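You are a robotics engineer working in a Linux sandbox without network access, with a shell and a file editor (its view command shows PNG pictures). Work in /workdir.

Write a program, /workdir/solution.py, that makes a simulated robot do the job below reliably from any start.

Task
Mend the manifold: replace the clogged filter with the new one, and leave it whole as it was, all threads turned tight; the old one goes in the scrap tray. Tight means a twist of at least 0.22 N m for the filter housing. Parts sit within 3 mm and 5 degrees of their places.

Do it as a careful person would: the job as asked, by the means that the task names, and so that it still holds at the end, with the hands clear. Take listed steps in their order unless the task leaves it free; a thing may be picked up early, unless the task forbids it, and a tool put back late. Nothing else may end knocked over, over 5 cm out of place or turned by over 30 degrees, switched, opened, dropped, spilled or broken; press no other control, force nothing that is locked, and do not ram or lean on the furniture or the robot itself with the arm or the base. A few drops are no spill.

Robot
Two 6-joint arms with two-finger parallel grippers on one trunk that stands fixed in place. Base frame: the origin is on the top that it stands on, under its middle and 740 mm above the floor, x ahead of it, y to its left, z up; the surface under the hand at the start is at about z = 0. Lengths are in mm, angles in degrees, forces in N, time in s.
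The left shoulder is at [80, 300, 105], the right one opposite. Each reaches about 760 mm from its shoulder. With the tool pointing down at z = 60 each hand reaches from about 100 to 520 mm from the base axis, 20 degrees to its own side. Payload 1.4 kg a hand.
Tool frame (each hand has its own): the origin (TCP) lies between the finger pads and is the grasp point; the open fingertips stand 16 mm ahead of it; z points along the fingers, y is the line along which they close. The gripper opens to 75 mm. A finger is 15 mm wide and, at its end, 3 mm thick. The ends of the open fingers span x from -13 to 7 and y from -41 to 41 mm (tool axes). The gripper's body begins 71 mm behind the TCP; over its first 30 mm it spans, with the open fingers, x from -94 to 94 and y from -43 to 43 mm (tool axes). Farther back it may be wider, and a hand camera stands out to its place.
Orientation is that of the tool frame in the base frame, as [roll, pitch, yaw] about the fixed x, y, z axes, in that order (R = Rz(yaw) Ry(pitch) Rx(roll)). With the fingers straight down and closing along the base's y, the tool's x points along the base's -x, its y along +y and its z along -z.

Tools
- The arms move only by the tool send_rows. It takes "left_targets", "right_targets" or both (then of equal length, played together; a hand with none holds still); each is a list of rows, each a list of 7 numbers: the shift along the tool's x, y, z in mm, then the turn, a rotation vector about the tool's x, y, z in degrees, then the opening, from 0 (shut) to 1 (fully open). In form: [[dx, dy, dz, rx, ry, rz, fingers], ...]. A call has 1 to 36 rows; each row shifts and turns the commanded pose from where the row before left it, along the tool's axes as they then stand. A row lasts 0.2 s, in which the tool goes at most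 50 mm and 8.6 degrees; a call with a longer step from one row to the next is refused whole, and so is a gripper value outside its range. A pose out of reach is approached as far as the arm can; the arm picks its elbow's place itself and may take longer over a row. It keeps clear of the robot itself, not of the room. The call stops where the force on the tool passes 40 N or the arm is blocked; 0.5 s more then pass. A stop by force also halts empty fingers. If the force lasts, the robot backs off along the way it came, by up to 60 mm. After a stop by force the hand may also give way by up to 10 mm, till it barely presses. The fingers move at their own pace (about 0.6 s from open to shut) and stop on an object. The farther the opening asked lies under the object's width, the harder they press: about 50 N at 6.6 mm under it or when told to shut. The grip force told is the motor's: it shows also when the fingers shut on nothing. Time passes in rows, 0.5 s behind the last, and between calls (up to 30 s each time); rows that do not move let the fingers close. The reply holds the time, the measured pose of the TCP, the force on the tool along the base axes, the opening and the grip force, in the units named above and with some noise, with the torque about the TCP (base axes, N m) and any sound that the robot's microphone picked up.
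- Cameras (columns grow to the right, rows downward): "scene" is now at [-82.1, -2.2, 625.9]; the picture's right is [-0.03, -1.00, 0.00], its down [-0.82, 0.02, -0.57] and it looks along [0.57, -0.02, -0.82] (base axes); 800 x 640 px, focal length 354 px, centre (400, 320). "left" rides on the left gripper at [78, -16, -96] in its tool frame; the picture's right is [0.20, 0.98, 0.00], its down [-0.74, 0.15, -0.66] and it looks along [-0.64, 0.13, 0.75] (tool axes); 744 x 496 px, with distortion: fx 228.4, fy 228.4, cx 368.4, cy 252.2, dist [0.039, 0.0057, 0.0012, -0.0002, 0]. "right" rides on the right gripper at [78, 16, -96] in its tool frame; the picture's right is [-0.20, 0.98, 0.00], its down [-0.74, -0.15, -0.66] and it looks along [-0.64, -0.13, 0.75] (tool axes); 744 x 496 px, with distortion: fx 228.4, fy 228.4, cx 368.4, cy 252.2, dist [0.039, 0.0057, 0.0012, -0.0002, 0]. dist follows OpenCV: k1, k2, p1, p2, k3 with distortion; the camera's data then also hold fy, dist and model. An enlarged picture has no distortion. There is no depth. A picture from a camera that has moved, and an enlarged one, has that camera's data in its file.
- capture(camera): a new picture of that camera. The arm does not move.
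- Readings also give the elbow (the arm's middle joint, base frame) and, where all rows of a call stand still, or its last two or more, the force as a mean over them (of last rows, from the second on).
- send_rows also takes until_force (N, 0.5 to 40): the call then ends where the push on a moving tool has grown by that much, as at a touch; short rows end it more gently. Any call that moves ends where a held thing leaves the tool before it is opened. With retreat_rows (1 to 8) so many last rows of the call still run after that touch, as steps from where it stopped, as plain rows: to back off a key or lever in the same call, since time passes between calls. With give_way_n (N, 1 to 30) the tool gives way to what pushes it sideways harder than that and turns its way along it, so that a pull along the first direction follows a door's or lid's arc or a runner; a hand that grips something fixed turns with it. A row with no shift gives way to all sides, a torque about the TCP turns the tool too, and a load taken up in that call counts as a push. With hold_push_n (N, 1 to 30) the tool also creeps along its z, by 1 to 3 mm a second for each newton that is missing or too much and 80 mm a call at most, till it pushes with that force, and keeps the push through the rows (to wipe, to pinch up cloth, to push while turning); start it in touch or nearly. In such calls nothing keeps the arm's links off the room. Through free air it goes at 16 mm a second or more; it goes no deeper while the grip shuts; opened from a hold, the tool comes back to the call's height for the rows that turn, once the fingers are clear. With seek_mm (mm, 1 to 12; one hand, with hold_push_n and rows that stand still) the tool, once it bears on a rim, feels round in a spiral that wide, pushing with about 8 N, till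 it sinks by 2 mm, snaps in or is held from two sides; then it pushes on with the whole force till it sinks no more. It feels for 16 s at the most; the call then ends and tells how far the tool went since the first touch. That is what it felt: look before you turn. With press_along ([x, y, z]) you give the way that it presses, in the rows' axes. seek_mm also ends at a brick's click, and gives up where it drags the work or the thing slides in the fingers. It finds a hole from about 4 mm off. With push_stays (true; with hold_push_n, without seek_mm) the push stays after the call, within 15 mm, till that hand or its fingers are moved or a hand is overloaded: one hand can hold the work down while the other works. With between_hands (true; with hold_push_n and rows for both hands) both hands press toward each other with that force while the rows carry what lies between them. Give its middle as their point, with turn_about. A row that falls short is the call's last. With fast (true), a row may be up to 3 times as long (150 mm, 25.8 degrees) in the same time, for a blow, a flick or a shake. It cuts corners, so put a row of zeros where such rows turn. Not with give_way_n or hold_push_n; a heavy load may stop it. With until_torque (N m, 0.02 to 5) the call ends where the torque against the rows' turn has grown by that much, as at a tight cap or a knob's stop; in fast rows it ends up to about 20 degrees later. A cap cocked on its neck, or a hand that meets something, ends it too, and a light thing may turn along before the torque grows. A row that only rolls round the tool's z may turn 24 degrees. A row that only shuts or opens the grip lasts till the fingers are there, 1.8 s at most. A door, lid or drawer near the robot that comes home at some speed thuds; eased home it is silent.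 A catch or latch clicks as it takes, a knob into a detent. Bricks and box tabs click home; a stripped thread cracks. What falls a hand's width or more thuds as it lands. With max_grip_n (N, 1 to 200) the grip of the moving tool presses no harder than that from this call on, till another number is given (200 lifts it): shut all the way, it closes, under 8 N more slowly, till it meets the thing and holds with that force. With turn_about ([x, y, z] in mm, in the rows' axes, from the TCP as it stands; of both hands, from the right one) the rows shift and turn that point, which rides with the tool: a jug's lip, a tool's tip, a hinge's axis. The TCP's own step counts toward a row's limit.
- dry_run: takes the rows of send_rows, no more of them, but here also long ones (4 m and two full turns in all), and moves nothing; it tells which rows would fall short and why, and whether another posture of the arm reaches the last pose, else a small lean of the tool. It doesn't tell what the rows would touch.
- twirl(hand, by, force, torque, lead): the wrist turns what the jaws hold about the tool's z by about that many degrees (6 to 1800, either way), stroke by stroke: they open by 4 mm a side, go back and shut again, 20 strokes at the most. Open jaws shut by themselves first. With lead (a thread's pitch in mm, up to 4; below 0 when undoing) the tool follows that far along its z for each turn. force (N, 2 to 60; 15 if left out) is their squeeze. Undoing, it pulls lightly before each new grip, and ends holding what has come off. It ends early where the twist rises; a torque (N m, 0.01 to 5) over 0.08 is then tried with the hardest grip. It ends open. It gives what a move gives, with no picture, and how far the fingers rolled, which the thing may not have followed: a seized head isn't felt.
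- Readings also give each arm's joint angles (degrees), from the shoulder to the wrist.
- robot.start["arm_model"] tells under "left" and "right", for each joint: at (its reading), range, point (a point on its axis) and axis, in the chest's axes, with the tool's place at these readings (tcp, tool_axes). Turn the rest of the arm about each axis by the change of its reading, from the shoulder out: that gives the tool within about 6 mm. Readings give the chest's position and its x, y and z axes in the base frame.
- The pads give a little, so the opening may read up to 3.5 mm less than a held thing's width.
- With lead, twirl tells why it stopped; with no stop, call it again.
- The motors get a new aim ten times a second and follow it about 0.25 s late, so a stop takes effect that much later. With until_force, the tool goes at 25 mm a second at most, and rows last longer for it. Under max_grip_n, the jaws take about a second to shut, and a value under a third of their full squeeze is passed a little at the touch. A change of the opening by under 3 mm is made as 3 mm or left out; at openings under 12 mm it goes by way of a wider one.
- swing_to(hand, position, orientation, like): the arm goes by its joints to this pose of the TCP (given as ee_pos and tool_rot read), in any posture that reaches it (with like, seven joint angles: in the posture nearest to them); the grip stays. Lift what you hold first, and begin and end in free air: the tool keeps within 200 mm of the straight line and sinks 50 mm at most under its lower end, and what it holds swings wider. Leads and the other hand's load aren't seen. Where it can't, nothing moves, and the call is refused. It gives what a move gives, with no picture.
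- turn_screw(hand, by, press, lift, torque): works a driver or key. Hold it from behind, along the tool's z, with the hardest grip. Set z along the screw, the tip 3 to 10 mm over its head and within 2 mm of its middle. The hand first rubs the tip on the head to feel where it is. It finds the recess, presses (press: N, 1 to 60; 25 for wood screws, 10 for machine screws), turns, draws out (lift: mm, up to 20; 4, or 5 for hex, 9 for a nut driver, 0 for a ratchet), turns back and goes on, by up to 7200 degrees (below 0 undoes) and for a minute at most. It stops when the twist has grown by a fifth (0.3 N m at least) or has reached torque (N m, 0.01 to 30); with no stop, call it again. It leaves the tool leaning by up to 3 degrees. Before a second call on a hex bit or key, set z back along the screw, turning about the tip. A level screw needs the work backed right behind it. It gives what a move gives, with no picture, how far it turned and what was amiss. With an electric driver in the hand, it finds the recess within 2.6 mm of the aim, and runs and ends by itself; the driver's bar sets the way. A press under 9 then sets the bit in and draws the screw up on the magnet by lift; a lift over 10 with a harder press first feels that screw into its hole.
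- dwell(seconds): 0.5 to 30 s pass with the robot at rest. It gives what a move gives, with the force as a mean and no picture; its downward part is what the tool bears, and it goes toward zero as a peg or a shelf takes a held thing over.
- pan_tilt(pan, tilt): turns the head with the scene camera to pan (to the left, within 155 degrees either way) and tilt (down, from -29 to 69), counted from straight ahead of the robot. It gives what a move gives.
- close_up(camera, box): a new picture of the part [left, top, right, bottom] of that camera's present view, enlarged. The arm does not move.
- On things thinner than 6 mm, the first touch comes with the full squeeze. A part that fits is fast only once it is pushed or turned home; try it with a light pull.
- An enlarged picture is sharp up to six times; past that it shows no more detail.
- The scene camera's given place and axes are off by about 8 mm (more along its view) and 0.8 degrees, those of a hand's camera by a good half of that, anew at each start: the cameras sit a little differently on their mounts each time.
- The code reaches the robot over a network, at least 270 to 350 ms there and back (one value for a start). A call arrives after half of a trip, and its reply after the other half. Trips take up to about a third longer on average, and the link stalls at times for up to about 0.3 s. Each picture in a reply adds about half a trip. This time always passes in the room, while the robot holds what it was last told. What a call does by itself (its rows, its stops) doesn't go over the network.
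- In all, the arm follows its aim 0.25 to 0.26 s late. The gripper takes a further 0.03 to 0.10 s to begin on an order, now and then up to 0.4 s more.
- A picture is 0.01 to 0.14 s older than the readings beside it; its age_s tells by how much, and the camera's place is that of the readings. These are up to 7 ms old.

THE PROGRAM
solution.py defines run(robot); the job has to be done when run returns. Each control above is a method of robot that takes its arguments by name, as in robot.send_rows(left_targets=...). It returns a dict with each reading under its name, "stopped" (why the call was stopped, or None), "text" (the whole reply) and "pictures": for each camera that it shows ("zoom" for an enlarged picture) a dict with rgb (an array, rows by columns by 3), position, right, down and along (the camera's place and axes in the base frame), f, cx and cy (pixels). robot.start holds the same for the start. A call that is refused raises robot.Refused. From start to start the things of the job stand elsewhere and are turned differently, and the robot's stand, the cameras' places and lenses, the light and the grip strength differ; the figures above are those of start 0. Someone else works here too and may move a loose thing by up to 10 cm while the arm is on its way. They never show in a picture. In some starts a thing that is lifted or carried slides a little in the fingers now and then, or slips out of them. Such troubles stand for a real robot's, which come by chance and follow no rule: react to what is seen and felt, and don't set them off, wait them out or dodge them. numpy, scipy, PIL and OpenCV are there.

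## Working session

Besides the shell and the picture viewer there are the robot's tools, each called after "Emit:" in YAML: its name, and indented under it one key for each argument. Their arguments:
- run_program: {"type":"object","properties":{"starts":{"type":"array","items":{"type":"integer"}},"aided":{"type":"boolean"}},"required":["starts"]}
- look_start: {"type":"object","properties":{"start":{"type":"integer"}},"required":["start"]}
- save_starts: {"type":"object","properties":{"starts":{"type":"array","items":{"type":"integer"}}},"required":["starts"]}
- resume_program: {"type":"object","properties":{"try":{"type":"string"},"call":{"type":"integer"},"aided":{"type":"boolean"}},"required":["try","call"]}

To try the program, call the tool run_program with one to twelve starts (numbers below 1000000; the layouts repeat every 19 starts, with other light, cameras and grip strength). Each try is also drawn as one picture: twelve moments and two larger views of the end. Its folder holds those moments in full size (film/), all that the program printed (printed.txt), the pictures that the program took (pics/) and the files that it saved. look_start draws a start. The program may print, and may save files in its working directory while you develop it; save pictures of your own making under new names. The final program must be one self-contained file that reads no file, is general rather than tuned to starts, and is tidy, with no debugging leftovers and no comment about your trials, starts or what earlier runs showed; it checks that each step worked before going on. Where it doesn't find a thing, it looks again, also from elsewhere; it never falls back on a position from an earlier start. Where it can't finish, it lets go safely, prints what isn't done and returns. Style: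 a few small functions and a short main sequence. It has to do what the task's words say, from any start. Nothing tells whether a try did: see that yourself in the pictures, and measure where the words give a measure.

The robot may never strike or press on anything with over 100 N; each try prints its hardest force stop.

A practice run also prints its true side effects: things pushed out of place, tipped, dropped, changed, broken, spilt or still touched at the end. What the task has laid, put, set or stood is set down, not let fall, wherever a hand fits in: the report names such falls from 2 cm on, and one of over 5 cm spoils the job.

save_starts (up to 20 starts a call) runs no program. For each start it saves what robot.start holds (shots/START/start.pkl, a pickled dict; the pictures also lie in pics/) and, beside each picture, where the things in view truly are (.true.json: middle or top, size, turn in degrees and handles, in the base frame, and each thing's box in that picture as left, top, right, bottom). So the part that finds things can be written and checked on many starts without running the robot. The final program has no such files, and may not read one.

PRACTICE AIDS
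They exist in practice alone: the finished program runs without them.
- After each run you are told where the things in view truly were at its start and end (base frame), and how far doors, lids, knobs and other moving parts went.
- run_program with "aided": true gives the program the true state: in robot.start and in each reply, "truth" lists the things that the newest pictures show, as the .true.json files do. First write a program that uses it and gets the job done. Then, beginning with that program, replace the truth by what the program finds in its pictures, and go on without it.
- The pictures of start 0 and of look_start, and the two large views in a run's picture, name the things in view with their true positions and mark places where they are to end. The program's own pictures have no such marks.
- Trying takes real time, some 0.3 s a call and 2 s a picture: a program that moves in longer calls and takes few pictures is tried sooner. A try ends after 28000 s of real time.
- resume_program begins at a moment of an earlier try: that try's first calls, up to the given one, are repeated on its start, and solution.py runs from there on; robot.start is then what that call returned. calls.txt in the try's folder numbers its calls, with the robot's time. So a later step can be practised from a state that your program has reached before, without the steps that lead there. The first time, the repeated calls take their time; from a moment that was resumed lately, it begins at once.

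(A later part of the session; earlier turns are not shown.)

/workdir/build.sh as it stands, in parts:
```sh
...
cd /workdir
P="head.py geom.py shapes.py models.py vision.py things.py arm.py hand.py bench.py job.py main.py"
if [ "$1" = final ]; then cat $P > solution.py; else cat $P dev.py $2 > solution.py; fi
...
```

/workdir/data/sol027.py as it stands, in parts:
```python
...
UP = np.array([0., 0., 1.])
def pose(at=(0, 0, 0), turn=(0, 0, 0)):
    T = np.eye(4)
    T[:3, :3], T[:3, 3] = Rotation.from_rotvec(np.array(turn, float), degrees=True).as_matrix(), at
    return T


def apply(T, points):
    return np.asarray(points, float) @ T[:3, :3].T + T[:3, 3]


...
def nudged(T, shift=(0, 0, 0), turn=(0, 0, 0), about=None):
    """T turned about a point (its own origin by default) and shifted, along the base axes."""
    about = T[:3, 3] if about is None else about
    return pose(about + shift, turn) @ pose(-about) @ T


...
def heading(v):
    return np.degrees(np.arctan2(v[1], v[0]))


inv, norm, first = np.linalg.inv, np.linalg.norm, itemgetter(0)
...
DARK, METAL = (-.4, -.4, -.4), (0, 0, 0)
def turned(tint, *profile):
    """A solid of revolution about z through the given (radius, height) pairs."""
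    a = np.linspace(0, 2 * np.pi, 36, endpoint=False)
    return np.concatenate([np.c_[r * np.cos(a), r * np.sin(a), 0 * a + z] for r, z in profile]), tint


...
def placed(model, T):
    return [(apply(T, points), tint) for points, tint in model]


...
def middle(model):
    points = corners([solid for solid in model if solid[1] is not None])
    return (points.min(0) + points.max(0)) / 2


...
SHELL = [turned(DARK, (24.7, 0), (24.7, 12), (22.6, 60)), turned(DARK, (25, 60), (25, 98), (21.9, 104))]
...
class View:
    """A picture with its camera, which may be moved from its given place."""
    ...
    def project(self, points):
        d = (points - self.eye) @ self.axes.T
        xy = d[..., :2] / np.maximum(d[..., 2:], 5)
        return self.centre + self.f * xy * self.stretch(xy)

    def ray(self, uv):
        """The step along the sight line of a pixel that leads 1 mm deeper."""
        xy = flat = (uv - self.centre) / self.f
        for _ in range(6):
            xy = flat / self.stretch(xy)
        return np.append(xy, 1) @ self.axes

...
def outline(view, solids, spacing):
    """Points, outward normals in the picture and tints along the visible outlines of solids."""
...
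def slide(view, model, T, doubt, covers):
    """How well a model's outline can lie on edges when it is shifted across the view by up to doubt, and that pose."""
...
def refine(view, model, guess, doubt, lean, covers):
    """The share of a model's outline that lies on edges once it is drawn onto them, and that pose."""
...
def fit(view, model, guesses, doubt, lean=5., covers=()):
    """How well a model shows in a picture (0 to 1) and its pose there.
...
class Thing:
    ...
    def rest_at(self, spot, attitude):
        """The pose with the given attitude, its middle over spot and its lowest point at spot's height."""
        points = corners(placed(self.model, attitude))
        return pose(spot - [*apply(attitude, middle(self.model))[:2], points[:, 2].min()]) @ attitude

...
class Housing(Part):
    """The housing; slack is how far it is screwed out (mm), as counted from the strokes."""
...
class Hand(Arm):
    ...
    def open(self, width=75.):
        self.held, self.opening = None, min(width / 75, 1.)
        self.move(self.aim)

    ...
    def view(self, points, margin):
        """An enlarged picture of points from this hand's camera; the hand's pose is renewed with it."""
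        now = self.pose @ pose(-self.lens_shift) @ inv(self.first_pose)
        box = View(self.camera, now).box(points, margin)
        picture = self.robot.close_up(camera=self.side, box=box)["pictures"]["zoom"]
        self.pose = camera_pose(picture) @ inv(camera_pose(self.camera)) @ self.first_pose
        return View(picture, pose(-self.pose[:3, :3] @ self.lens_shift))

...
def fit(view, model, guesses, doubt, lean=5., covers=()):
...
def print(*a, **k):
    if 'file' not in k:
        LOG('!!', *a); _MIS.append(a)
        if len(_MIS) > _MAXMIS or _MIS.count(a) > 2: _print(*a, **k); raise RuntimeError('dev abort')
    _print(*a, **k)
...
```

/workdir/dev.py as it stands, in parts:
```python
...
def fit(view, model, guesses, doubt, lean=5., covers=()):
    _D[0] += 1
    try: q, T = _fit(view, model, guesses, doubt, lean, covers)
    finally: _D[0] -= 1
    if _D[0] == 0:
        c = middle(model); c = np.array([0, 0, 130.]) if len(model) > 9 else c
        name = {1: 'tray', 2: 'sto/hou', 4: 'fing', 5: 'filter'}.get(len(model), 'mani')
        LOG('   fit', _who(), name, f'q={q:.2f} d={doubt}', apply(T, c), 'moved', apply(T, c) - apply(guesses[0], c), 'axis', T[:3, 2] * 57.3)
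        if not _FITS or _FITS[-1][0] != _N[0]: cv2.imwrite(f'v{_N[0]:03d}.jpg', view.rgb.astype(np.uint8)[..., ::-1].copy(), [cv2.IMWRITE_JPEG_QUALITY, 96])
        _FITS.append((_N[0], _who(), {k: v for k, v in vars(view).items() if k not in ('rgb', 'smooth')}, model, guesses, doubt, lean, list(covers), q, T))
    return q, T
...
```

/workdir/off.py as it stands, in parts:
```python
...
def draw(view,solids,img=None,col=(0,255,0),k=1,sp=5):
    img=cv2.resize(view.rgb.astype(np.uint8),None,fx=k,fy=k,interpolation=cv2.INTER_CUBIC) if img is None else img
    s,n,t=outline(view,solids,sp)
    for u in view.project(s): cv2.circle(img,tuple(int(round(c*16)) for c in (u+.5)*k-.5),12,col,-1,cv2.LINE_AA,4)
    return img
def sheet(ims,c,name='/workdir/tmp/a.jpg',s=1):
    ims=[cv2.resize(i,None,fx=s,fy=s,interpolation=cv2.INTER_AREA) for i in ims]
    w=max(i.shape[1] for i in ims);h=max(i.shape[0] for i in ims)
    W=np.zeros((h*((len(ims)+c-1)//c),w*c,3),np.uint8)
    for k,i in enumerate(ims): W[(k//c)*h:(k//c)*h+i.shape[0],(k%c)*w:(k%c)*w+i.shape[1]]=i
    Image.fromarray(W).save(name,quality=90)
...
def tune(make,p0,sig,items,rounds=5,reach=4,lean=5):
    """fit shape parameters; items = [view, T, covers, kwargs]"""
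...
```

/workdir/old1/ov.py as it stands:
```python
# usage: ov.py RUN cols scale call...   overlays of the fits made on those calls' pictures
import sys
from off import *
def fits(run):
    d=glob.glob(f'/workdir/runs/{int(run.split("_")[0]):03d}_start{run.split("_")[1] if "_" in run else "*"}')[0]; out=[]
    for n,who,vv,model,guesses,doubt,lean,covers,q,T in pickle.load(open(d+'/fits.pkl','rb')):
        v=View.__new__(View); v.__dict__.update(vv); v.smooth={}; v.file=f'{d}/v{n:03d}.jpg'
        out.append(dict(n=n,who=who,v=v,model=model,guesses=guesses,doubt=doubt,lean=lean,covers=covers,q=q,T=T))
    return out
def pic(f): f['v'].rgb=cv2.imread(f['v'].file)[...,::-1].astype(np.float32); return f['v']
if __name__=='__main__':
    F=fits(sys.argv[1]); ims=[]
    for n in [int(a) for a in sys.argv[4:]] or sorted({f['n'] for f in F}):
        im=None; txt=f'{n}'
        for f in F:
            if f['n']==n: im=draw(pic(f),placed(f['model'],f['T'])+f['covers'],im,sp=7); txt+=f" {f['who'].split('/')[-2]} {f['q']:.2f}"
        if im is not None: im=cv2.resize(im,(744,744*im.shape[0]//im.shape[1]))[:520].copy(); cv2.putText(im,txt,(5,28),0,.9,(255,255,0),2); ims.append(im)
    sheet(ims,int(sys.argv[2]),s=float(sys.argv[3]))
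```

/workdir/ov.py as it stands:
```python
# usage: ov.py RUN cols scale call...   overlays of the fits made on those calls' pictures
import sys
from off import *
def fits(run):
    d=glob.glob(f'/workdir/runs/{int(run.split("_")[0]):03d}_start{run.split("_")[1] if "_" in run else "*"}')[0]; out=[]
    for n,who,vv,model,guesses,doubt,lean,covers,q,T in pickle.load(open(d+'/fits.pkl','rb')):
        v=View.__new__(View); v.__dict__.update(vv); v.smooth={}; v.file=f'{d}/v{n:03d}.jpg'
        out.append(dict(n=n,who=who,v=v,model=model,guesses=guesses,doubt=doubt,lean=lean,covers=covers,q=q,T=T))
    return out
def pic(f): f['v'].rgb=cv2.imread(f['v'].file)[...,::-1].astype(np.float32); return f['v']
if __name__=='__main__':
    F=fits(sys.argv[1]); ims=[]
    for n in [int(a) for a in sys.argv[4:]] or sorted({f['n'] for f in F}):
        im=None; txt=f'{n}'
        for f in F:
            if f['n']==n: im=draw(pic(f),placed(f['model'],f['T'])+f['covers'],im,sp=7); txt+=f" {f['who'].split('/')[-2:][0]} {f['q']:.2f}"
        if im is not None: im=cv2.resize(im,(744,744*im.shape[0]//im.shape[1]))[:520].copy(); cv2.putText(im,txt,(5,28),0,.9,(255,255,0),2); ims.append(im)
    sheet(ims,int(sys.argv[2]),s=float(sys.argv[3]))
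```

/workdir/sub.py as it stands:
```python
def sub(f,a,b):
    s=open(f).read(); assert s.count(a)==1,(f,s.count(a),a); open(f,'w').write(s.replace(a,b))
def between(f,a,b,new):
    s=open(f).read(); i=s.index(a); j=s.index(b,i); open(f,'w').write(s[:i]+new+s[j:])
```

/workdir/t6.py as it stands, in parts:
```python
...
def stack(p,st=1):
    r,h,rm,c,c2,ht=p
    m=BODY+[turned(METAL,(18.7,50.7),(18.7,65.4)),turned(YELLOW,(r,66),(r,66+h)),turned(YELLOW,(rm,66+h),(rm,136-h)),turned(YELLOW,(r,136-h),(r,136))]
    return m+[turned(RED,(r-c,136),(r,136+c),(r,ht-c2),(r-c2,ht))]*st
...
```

View /workdir/tmp/a.jpg

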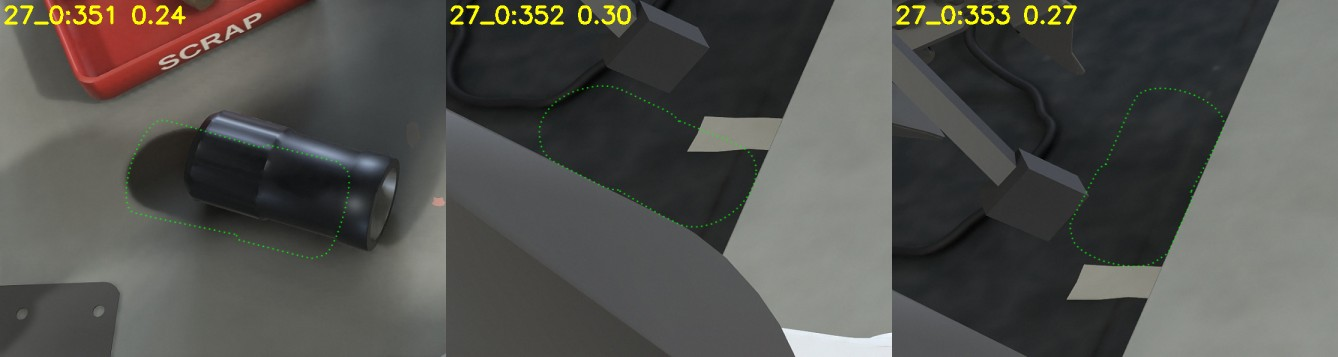

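```bash
cd /workdir && cat > t20.py <<'E'
from ov import *
F=[f for f in fits('27_0') if f['n'] in (351,361,395,405)]
ims=[]
for f in F[:2]:
    v=pic(f); H=Housing()
    for tint in (DARK,METAL,(-1.2,-.3,.7)):
        m=[(p,tint) for p,_ in SHELL]
        R=[(fit(v,m,[H.rest_at(np.array([152,112,0.]),pose(turn=y*UP)@pose(turn=(0,90,0)))],12,10),y) for y in (70,250)]
        print(tint,[(round(q,2),y,apply(T,middle(m)).round()) for (q,T),y in R])
        q,T=fit(v,m,f['guesses'],42,10); print('   full',round(q,2),apply(T,middle(m)).round(),T[:3,2], apply(f['guesses'][0],middle(m)))
    ims.append(draw(v,placed(m,max(R,key=lambda r:r[0][0])[0][1]),sp=12))
sheet(ims,2)
E
python3 t20.py
```

```text
(-0.4, -0.4, -0.4) [(np.float64(0.24), 70, array([148., 121.,  19.])), (np.float64(0.26), 250, array([141., 111.,  27.]))]
   full 0.23 [147. 137.  22.] [-0.27 -0.96 -0.01] [152. 144.  52.]
(0, 0, 0) [(np.float64(0.5), 70, array([156., 113.,  13.])), (np.float64(0.35), 250, array([155., 113.,  11.]))]
   full 0.3 [153. 116.   5.] [0.43 0.9  0.03] [152. 144.  52.]
(-1.2, -0.3, 0.7) [(np.float64(0.21), 70, array([148., 121.,  19.])), (np.float64(0.24), 250, array([145., 112.,  16.]))]
   full 0.21 [146. 137.  26.] [-0.26 -0.97  0.  ] [152. 144.  52.]
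(-0.4, -0.4, -0.4) [(np.float64(0.54), 70, array([154., 112.,  18.])), (np.float64(0.44), 250, array([153., 110.,  19.]))]
   full 0.23 [151. 140.  12.] [ 0.28  0.95 -0.1 ] [156. 148.  52.]
(0, 0, 0) [(np.float64(0.51), 70, array([157., 113.,  12.])), (np.float64(0.41), 250, array([156., 113.,  11.]))]
   full 0.51 [157. 113.  13.] [ 0.33  0.94 -0.06] [156. 148.  52.]
(-1.2, -0.3, 0.7) [(np.float64(0.54), 70, array([154., 112.,  18.])), (np.float64(0.42), 250, array([153., 110.,  19.]))]
   full 0.2 [148. 113.  20.] [-0.44 -0.9  -0.02] [156. 148.  52.]
```

```bash
cd /workdir && python3 - <<'E'
from off import *
ims=[np.array(Image.open(glob.glob(f'shots/{n}/pics/*scene.png')[0]).convert('RGB'))[40:600] for n in range(19)]
sheet(ims,5,name='/workdir/tmp/b.jpg',s=.4)
E
```

```text
(no output)
```

View /workdir/tmp/b.jpg

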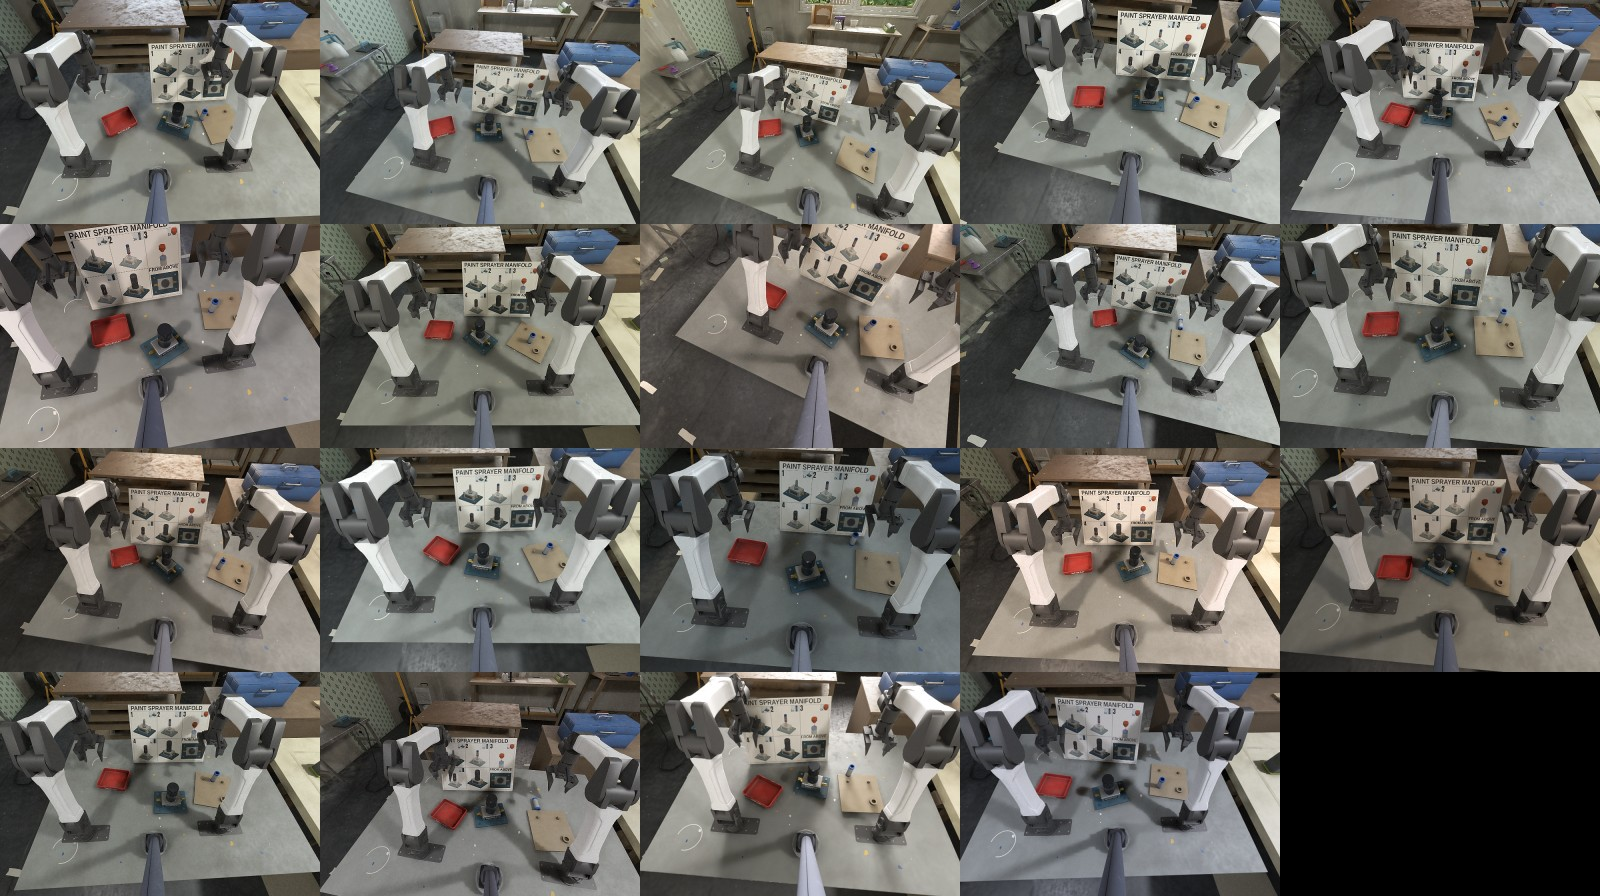

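```bash
cd /workdir && cat > t21.py <<'E'
from ov import *
F=fits('27_0'); ims=[]
f=[f for f in F if f['n']==361][0]; v=pic(f); H=Housing()
q,T=fit(v,SHELL,[H.rest_at(np.array([152,112,0.]),pose(turn=70*UP)@pose(turn=(0,90,0)))],12,10)
im=draw(v,placed(SHELL,T),sp=12,k=2); ims.append(im[250:1000,500:1500])
f=[f for f in F if 'close_in' in f['who'] and len(f['model'])==2 and f['model'][0][1]==DARK and f['q']>.6]
print([(g['n'],round(g['q'],2)) for g in f])
g=f[1]; v=pic(g); im=draw(v,placed(SHELL,g['T'])+g['covers'],sp=12,k=1.5); ims.append(np.clip(im*1.6,0,255).astype(np.uint8)[:,200:900])
sheet(ims,2,s=.85)
E
python3 t21.py
```

```text
[(326, np.float64(0.92)), (328, np.float64(0.85)), (333, np.float64(0.79))]
```

View /workdir/tmp/a.jpg

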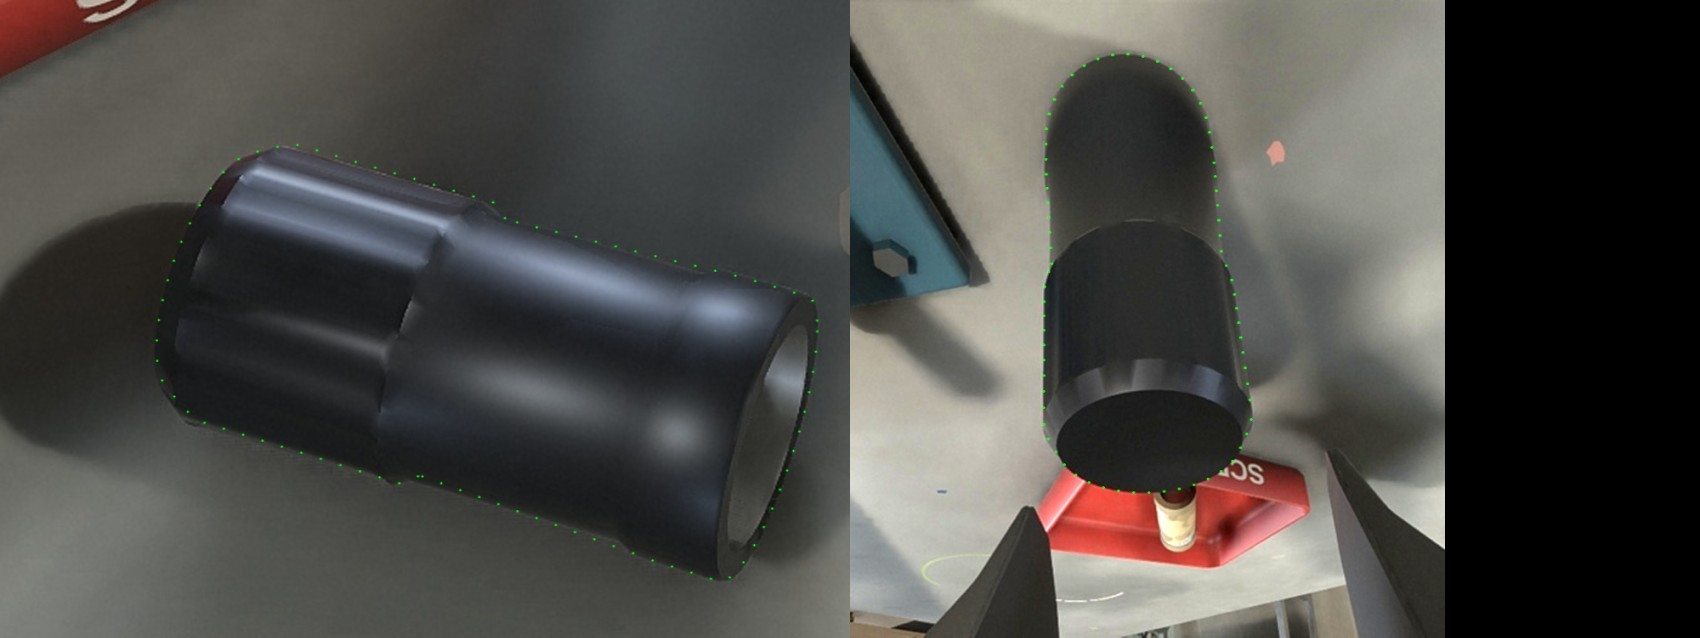

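```bash
cd /workdir && cat > t22.py <<'E'
from ov import *
items=[]
for run in ('27_0','27_7','27_14','27_17','27_4','27_8','26_5'):
    F=[f for f in fits(run) if len(f['model'])==2 and f['model'][0][1]==DARK and f['q']>.68]
    got=[f for f in F if 'close_in' in f['who']][:2]+[f for f in F if 'see_held' in f['who']][:1]+[f for f in F if 'survey' in f['who']][:1]
    items+=[[pic(f),f['T'],f['covers'],{}] for f in got]
f=[f for f in fits('27_0') if f['n']==361][0]; v=pic(f); H=Housing()
q,T=fit(v,SHELL,[H.rest_at(np.array([152,112,0.]),pose(turn=70*UP)@pose(turn=(0,90,0)))],12,10)
items+=[[v,T,[],{}] for _ in range(4)]
def make(p): return [turned(DARK,(p[0],0),(p[0],p[1]),(p[2],p[1]+3)),turned(DARK,(p[2],p[1]),(p[2],p[3])),turned(DARK,(p[2],p[3]-2),(p[4],p[3]),(p[4],p[5]),(p[6],104))]
print(len(items))
p=tune(make,[24.5,13,23,60,25,98,21.9],[1,3,1,3,.1,2,1],items,rounds=4)
print(np.round([[fit(v,m,[T],3,5,c)[0] for v,T,c,_ in items] for m in (SHELL,make(p))],2))
E
python3 t22.py
```

```text
29
0 [24.64 13.66 23.29 59.95 24.88 98.28 21.95] rms 0.58
1 [24.73 14.18 23.4  60.   24.83 98.43 22.05] rms 0.511
2 [24.76 14.68 23.42 60.14 24.79 98.55 22.12] rms 0.494
3 [24.78 15.1  23.43 60.16 24.78 98.6  22.15] rms 0.489
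[[0.91 0.84 0.76 0.81 0.8  0.75 0.7  0.8  0.84 0.76 0.8  0.79 0.67 0.71 0.79 0.84 0.78 0.82 0.8  0.71 0.82 0.81 0.78 0.84 0.8  0.54 0.54 0.54 0.54]
 [0.9  0.87 0.82 0.82 0.83 0.79 0.82 0.83 0.83 0.78 0.86 0.8  0.68 0.73 0.88 0.84 0.79 0.89 0.81 0.79 0.81 0.8  0.82 0.84 0.81 0.66 0.66 0.66 0.66]]
```

```bash
cd /workdir && python3 - <<'E'
from sub import *
between('models.py','SHELL = ','PLUG = ','''SHELL = [turned(DARK, (24.8, 0), (24.8, 15), (23.4, 18)), turned(DARK, (23.4, 15), (23.4, 60)),
         turned(DARK, (23.4, 58), (24.8, 60), (24.8, 98.6), (22.1, 104))]
''')
sub('dev.py',"{1: 'tray', 2: 'sto/hou', 4:","{1: 'tray', 2: 'stopper', 3: 'housing', 4:")
E
cat > t23.py <<'E'
from ov import *
import time
F=fits('27_0'); P=[f for f in F if f['n'] in (351,361,395,405)]
N=sorted([f for f in F if 345<f['n']<414 and f not in P and len(f['model'])==2],key=lambda f:-f['q'])[:6]
def mk(floor):
    def contrast(self, uv, normals, tints, blur):
        if blur not in self.smooth: self.smooth[blur] = cv2.GaussianBlur(self.rgb, (0, 0), 0.7 * blur)
        inner, outer = (cv2.remap(self.smooth[blur], (uv + s * blur * normals).astype(np.float32), None, cv2.INTER_LINEAR, borderMode=cv2.BORDER_REPLICATE) for s in (-1, 1))
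        hue = (np.log((inner + 10) / (outer + 10)) * tints).sum(-1)
        return 160 * norm(inner - outer, axis=-1) / ((inner + outer).mean(-1) + 40) * np.maximum(np.tanh(hue / 0.15), floor)
    return contrast
for floor in (-1,0,.5):
    View.contrast=mk(floor)
    for f in P:
        v=pic(f); tries=[slide(v,SHELL,T,42,[]) for T in f['guesses']]; tries.sort(key=first,reverse=True)
        R=[refine(v,SHELL,T,42,10,[]) for _,T in tries[:8]]
        print(floor,f['n'],' '.join(f'{s:.2f}>{q:.2f}({apply(T,52*UP)[1]:.0f},{heading(T[:3,2]):.0f})' for (s,_),(q,T) in zip(tries,R)))
    print('  neg',[round(fit(pic(f),SHELL,f['guesses'],42,10)[0],2) for f in N])
E
python3 t23.py
```

```text
-1 351 0.60>0.23(137,75) 0.59>0.23(136,-107) 0.46>0.22(141,-112) 0.44>0.23(141,69) 0.38>0.20(152,-130) 0.38>0.21(153,-177) 0.32>0.14(141,118) 0.32>0.17(138,89)
-1 361 0.47>0.22(140,75) 0.47>0.21(138,-107) 0.36>0.16(144,57) 0.34>0.21(153,-158) 0.34>0.22(151,-141) 0.34>0.13(114,-114) 0.30>0.13(141,119) 0.29>0.15(123,162)
-1 395 0.47>0.22(139,75) 0.46>0.21(138,-107) 0.34>0.15(115,-115) 0.33>0.16(143,58) 0.33>0.21(148,-61) 0.33>0.18(152,78) 0.29>0.11(141,117) 0.28>0.15(125,162)
-1 405 0.59>0.22(138,-106) 0.58>0.21(139,74) 0.45>0.18(140,-110) 0.42>0.14(141,62) 0.38>0.12(170,-121) 0.36>0.14(139,90) 0.36>0.11(174,-37) 0.35>0.09(141,119)
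  neg [np.float64(0.59), np.float64(0.41), np.float64(0.42), np.float64(0.31), np.float64(0.38), np.float64(0.29)]
0 351 0.63>0.23(137,76) 0.61>0.23(137,-107) 0.48>0.23(141,-112) 0.47>0.21(140,68) 0.40>0.20(150,-145) 0.40>0.13(142,118) 0.39>0.20(153,145) 0.38>0.15(137,103)
0 361 0.49>0.22(139,74) 0.47>0.22(137,-107) 0.41>0.22(113,-117) 0.40>0.17(119,61) 0.39>0.23(152,47) 0.38>0.23(150,-149) 0.36>0.13(141,118) 0.35>0.11(140,-61)
0 395 0.48>0.22(139,75) 0.47>0.21(138,-107) 0.40>0.21(113,-116) 0.40>0.12(120,65) 0.38>0.18(153,175) 0.38>0.20(151,-137) 0.35>0.13(140,118) 0.34>0.11(140,-61)
0 405 0.61>0.22(139,74) 0.59>0.21(138,-106) 0.48>0.18(139,-110) 0.45>0.25(123,68) 0.43>0.09(141,119) 0.42>0.13(139,90) 0.41>0.12(170,-124) 0.41>0.09(139,-82)
  neg [np.float64(0.59), np.float64(0.34), np.float64(0.43), np.float64(0.37), np.float64(0.31), np.float64(0.27)]
0.5 351 0.69>0.19(138,81) 0.67>0.20(136,-98) 0.52>0.34(115,63) 0.51>0.20(139,-117) 0.46>0.17(140,119) 0.46>0.21(138,101) 0.45>0.19(136,-84) 0.44>0.15(139,-60)
0.5 361 0.55>0.20(137,-99) 0.54>0.21(138,80) 0.49>0.32(115,64) 0.49>0.33(115,-117) 0.45>0.17(137,-83) 0.45>0.18(137,99) 0.43>0.21(144,-0) 0.43>0.19(142,118)
0.5 395 0.54>0.18(138,-99) 0.53>0.19(138,80) 0.49>0.34(114,65) 0.48>0.31(114,-118) 0.45>0.17(137,-84) 0.44>0.17(137,100) 0.43>0.25(154,82) 0.42>0.16(142,118)
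0.5 405 0.65>0.21(139,79) 0.63>0.19(137,-97) 0.54>0.25(122,63) 0.53>0.27(123,-120) 0.50>0.16(141,118) 0.47>0.19(139,90) 0.46>0.16(139,-84) 0.46>0.15(141,-61)
  neg [np.float64(0.61), np.float64(0.4), np.float64(0.32), np.float64(0.41), np.float64(0.37), np.float64(0.31)]
```

```bash
cd /workdir && cat > t24.py <<'E'
from ov import *
import time
F=fits('27_0'); P=[f for f in F if f['n'] in (351,361,395,405)]
N=sorted([f for f in F if 345<f['n']<414 and f not in P and len(f['model'])==2],key=lambda f:-f['q'])[:6]
def slide2(view, model, T, doubt, covers, sharp=1, sat=15, floor=-1):
    about = apply(T, middle(model))
    depth, uv = view.depth(about), view.project(about)
    scale = view.f / depth
    spots, normals, tints = outline(view, placed(model, T) + covers, max(2, 3.5 * scale))
    line = np.linspace(-doubt, doubt, 31) * scale
    shifts = np.stack(np.meshgrid(line, line), -1).reshape(-1, 2)
    step=line[1]-line[0]; blur=max(1,round(step/4)) if sharp==0 else sharp
    at=view.project(spots) + shifts[:, None]
    strength = np.max([view.contrast(at+o*normals, normals, tints, blur) for o in np.arange(-step*.6,step*.61,1.5*blur)],0)
    scores = np.tanh(strength / sat).sum(1) / (len(spots) + 5) * (1 - 0.15 * (norm(shifts, axis=1) / line[-1]) ** 2)
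    return scores.max(), nudged(T, depth * (view.ray(uv + shifts[scores.argmax()]) - view.ray(uv)))
H=Housing()
for sharp,sat,ys in ((1,15,20),(1,15,10),(1,25,10),(2,15,10)):
    for f in P[:3]:
        t0=time.time(); v=pic(f); spot=apply(f['guesses'][0],52*UP)*[1,1,0]
        G=[H.rest_at(spot,pose(turn=y*UP)@pose(turn=(0,90,0))) for y in range(0,360,ys)]
        tries=[slide2(v,SHELL,T,42,[],sharp,sat) for T in G]; tries.sort(key=first,reverse=True)
        R=[refine(v,SHELL,T,4,10,[]) for _,T in tries[:5]]
        print(sharp,sat,ys,f['n'],' '.join(f'{s:.2f}>{q:.2f}({apply(T,52*UP)[1]:.0f},{heading(T[:3,2]):.0f})' for (s,_),(q,T) in zip(tries,R)),round(time.time()-t0,1))
E
python3 t24.py
```

```text
1 15 20 351 0.39>0.27(114,60) 0.38>0.26(113,-118) 0.37>0.26(110,-100) 0.37>0.23(109,80) 0.26>0.15(139,102) 1.9
1 15 20 361 0.41>0.44(111,-105) 0.36>0.18(138,80) 0.35>0.21(113,-116) 0.35>0.25(114,61) 0.24>0.13(143,119) 1.9
1 15 20 395 0.40>0.44(112,-106) 0.36>0.19(138,80) 0.35>0.22(113,-118) 0.34>0.25(114,61) 0.24>0.12(143,119) 1.9
1 15 10 351 0.49>0.57(111,72) 0.40>0.42(111,-107) 0.39>0.27(114,60) 0.38>0.26(113,-118) 0.37>0.26(110,-100) 3.3
1 15 10 361 0.52>0.60(111,72) 0.43>0.45(111,-107) 0.41>0.44(111,-105) 0.36>0.18(138,80) 0.35>0.21(113,-116) 3.4
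1 15 10 395 0.52>0.60(111,72) 0.42>0.43(111,-107) 0.40>0.44(112,-106) 0.36>0.19(138,80) 0.35>0.22(113,-118) 3.3
1 25 10 351 0.39>0.57(111,72) 0.31>0.42(111,-107) 0.30>0.26(110,-100) 0.29>0.26(113,-118) 0.29>0.27(114,60) 3.2
1 25 10 361 0.44>0.60(111,72) 0.34>0.45(111,-107) 0.33>0.44(111,-105) 0.29>0.18(138,80) 0.28>0.21(113,-116) 3.1
1 25 10 395 0.43>0.60(111,72) 0.33>0.43(111,-107) 0.32>0.44(112,-106) 0.28>0.19(138,80) 0.27>0.22(113,-118) 3.1
2 15 10 351 0.49>0.24(139,-108) 0.49>0.21(141,72) 0.46>0.23(140,76) 0.45>0.26(113,-118) 0.43>0.27(114,60) 1.9
2 15 10 361 0.54>0.60(111,72) 0.45>0.45(111,-107) 0.43>0.21(113,-116) 0.42>0.44(111,-105) 0.40>0.18(138,80) 1.9
2 15 10 395 0.52>0.60(111,72) 0.44>0.43(111,-107) 0.42>0.22(113,-117) 0.40>0.44(112,-106) 0.40>0.19(138,80) 1.9
```

```bash
cd /workdir && ls && cat build.sh && wc -l head.py geom.py shapes.py models.py vision.py things.py arm.py hand.py bench.py job.py main.py dev.py
```

```text
__pycache__
arm.py
bench.py
build.sh
data
dev.py
dev0.py
e1.py
e10.py
e2.py
e3.py
e4.py
e5.py
e6.py
e7.py
e8.py
e9.py
geom.py
hand.py
head.py
job.py
kin.py
lg.sh
main.py
mis.sh
models.py
mont.py
off.py
old1
old2
ov.py
ov2.py
pics
plot.py
res.sh
runs
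shapes.py
shots
show_truth.py
solution.py
start0
sub.py
sum18.sh
t1.py
t10.py
t11.py
t12.py
t13.py
t14.py
t15.py
t16.py
t17.py
t18.py
t19.py
t2.py
t20.py
t21.py
t22.py
t23.py
t24.py
t3.py
t4.py
t5.py
t6.py
t7.py
t8.py
t9.py
things.py
tm.py
tmp
vision.py
#!/bin/bash
cd /workdir
P="head.py geom.py shapes.py models.py vision.py things.py arm.py hand.py bench.py job.py main.py"
if [ "$1" = final ]; then cat $P > solution.py; else cat $P dev.py $2 > solution.py; fi
python3 -m py_compile solution.py && wc -l solution.py
   10 head.py
   48 geom.py
   41 shapes.py
   19 models.py
  164 vision.py
   97 things.py
  101 arm.py
  140 hand.py
  135 bench.py
  238 job.py
  115 main.py
   86 dev.py
 1194 total
```

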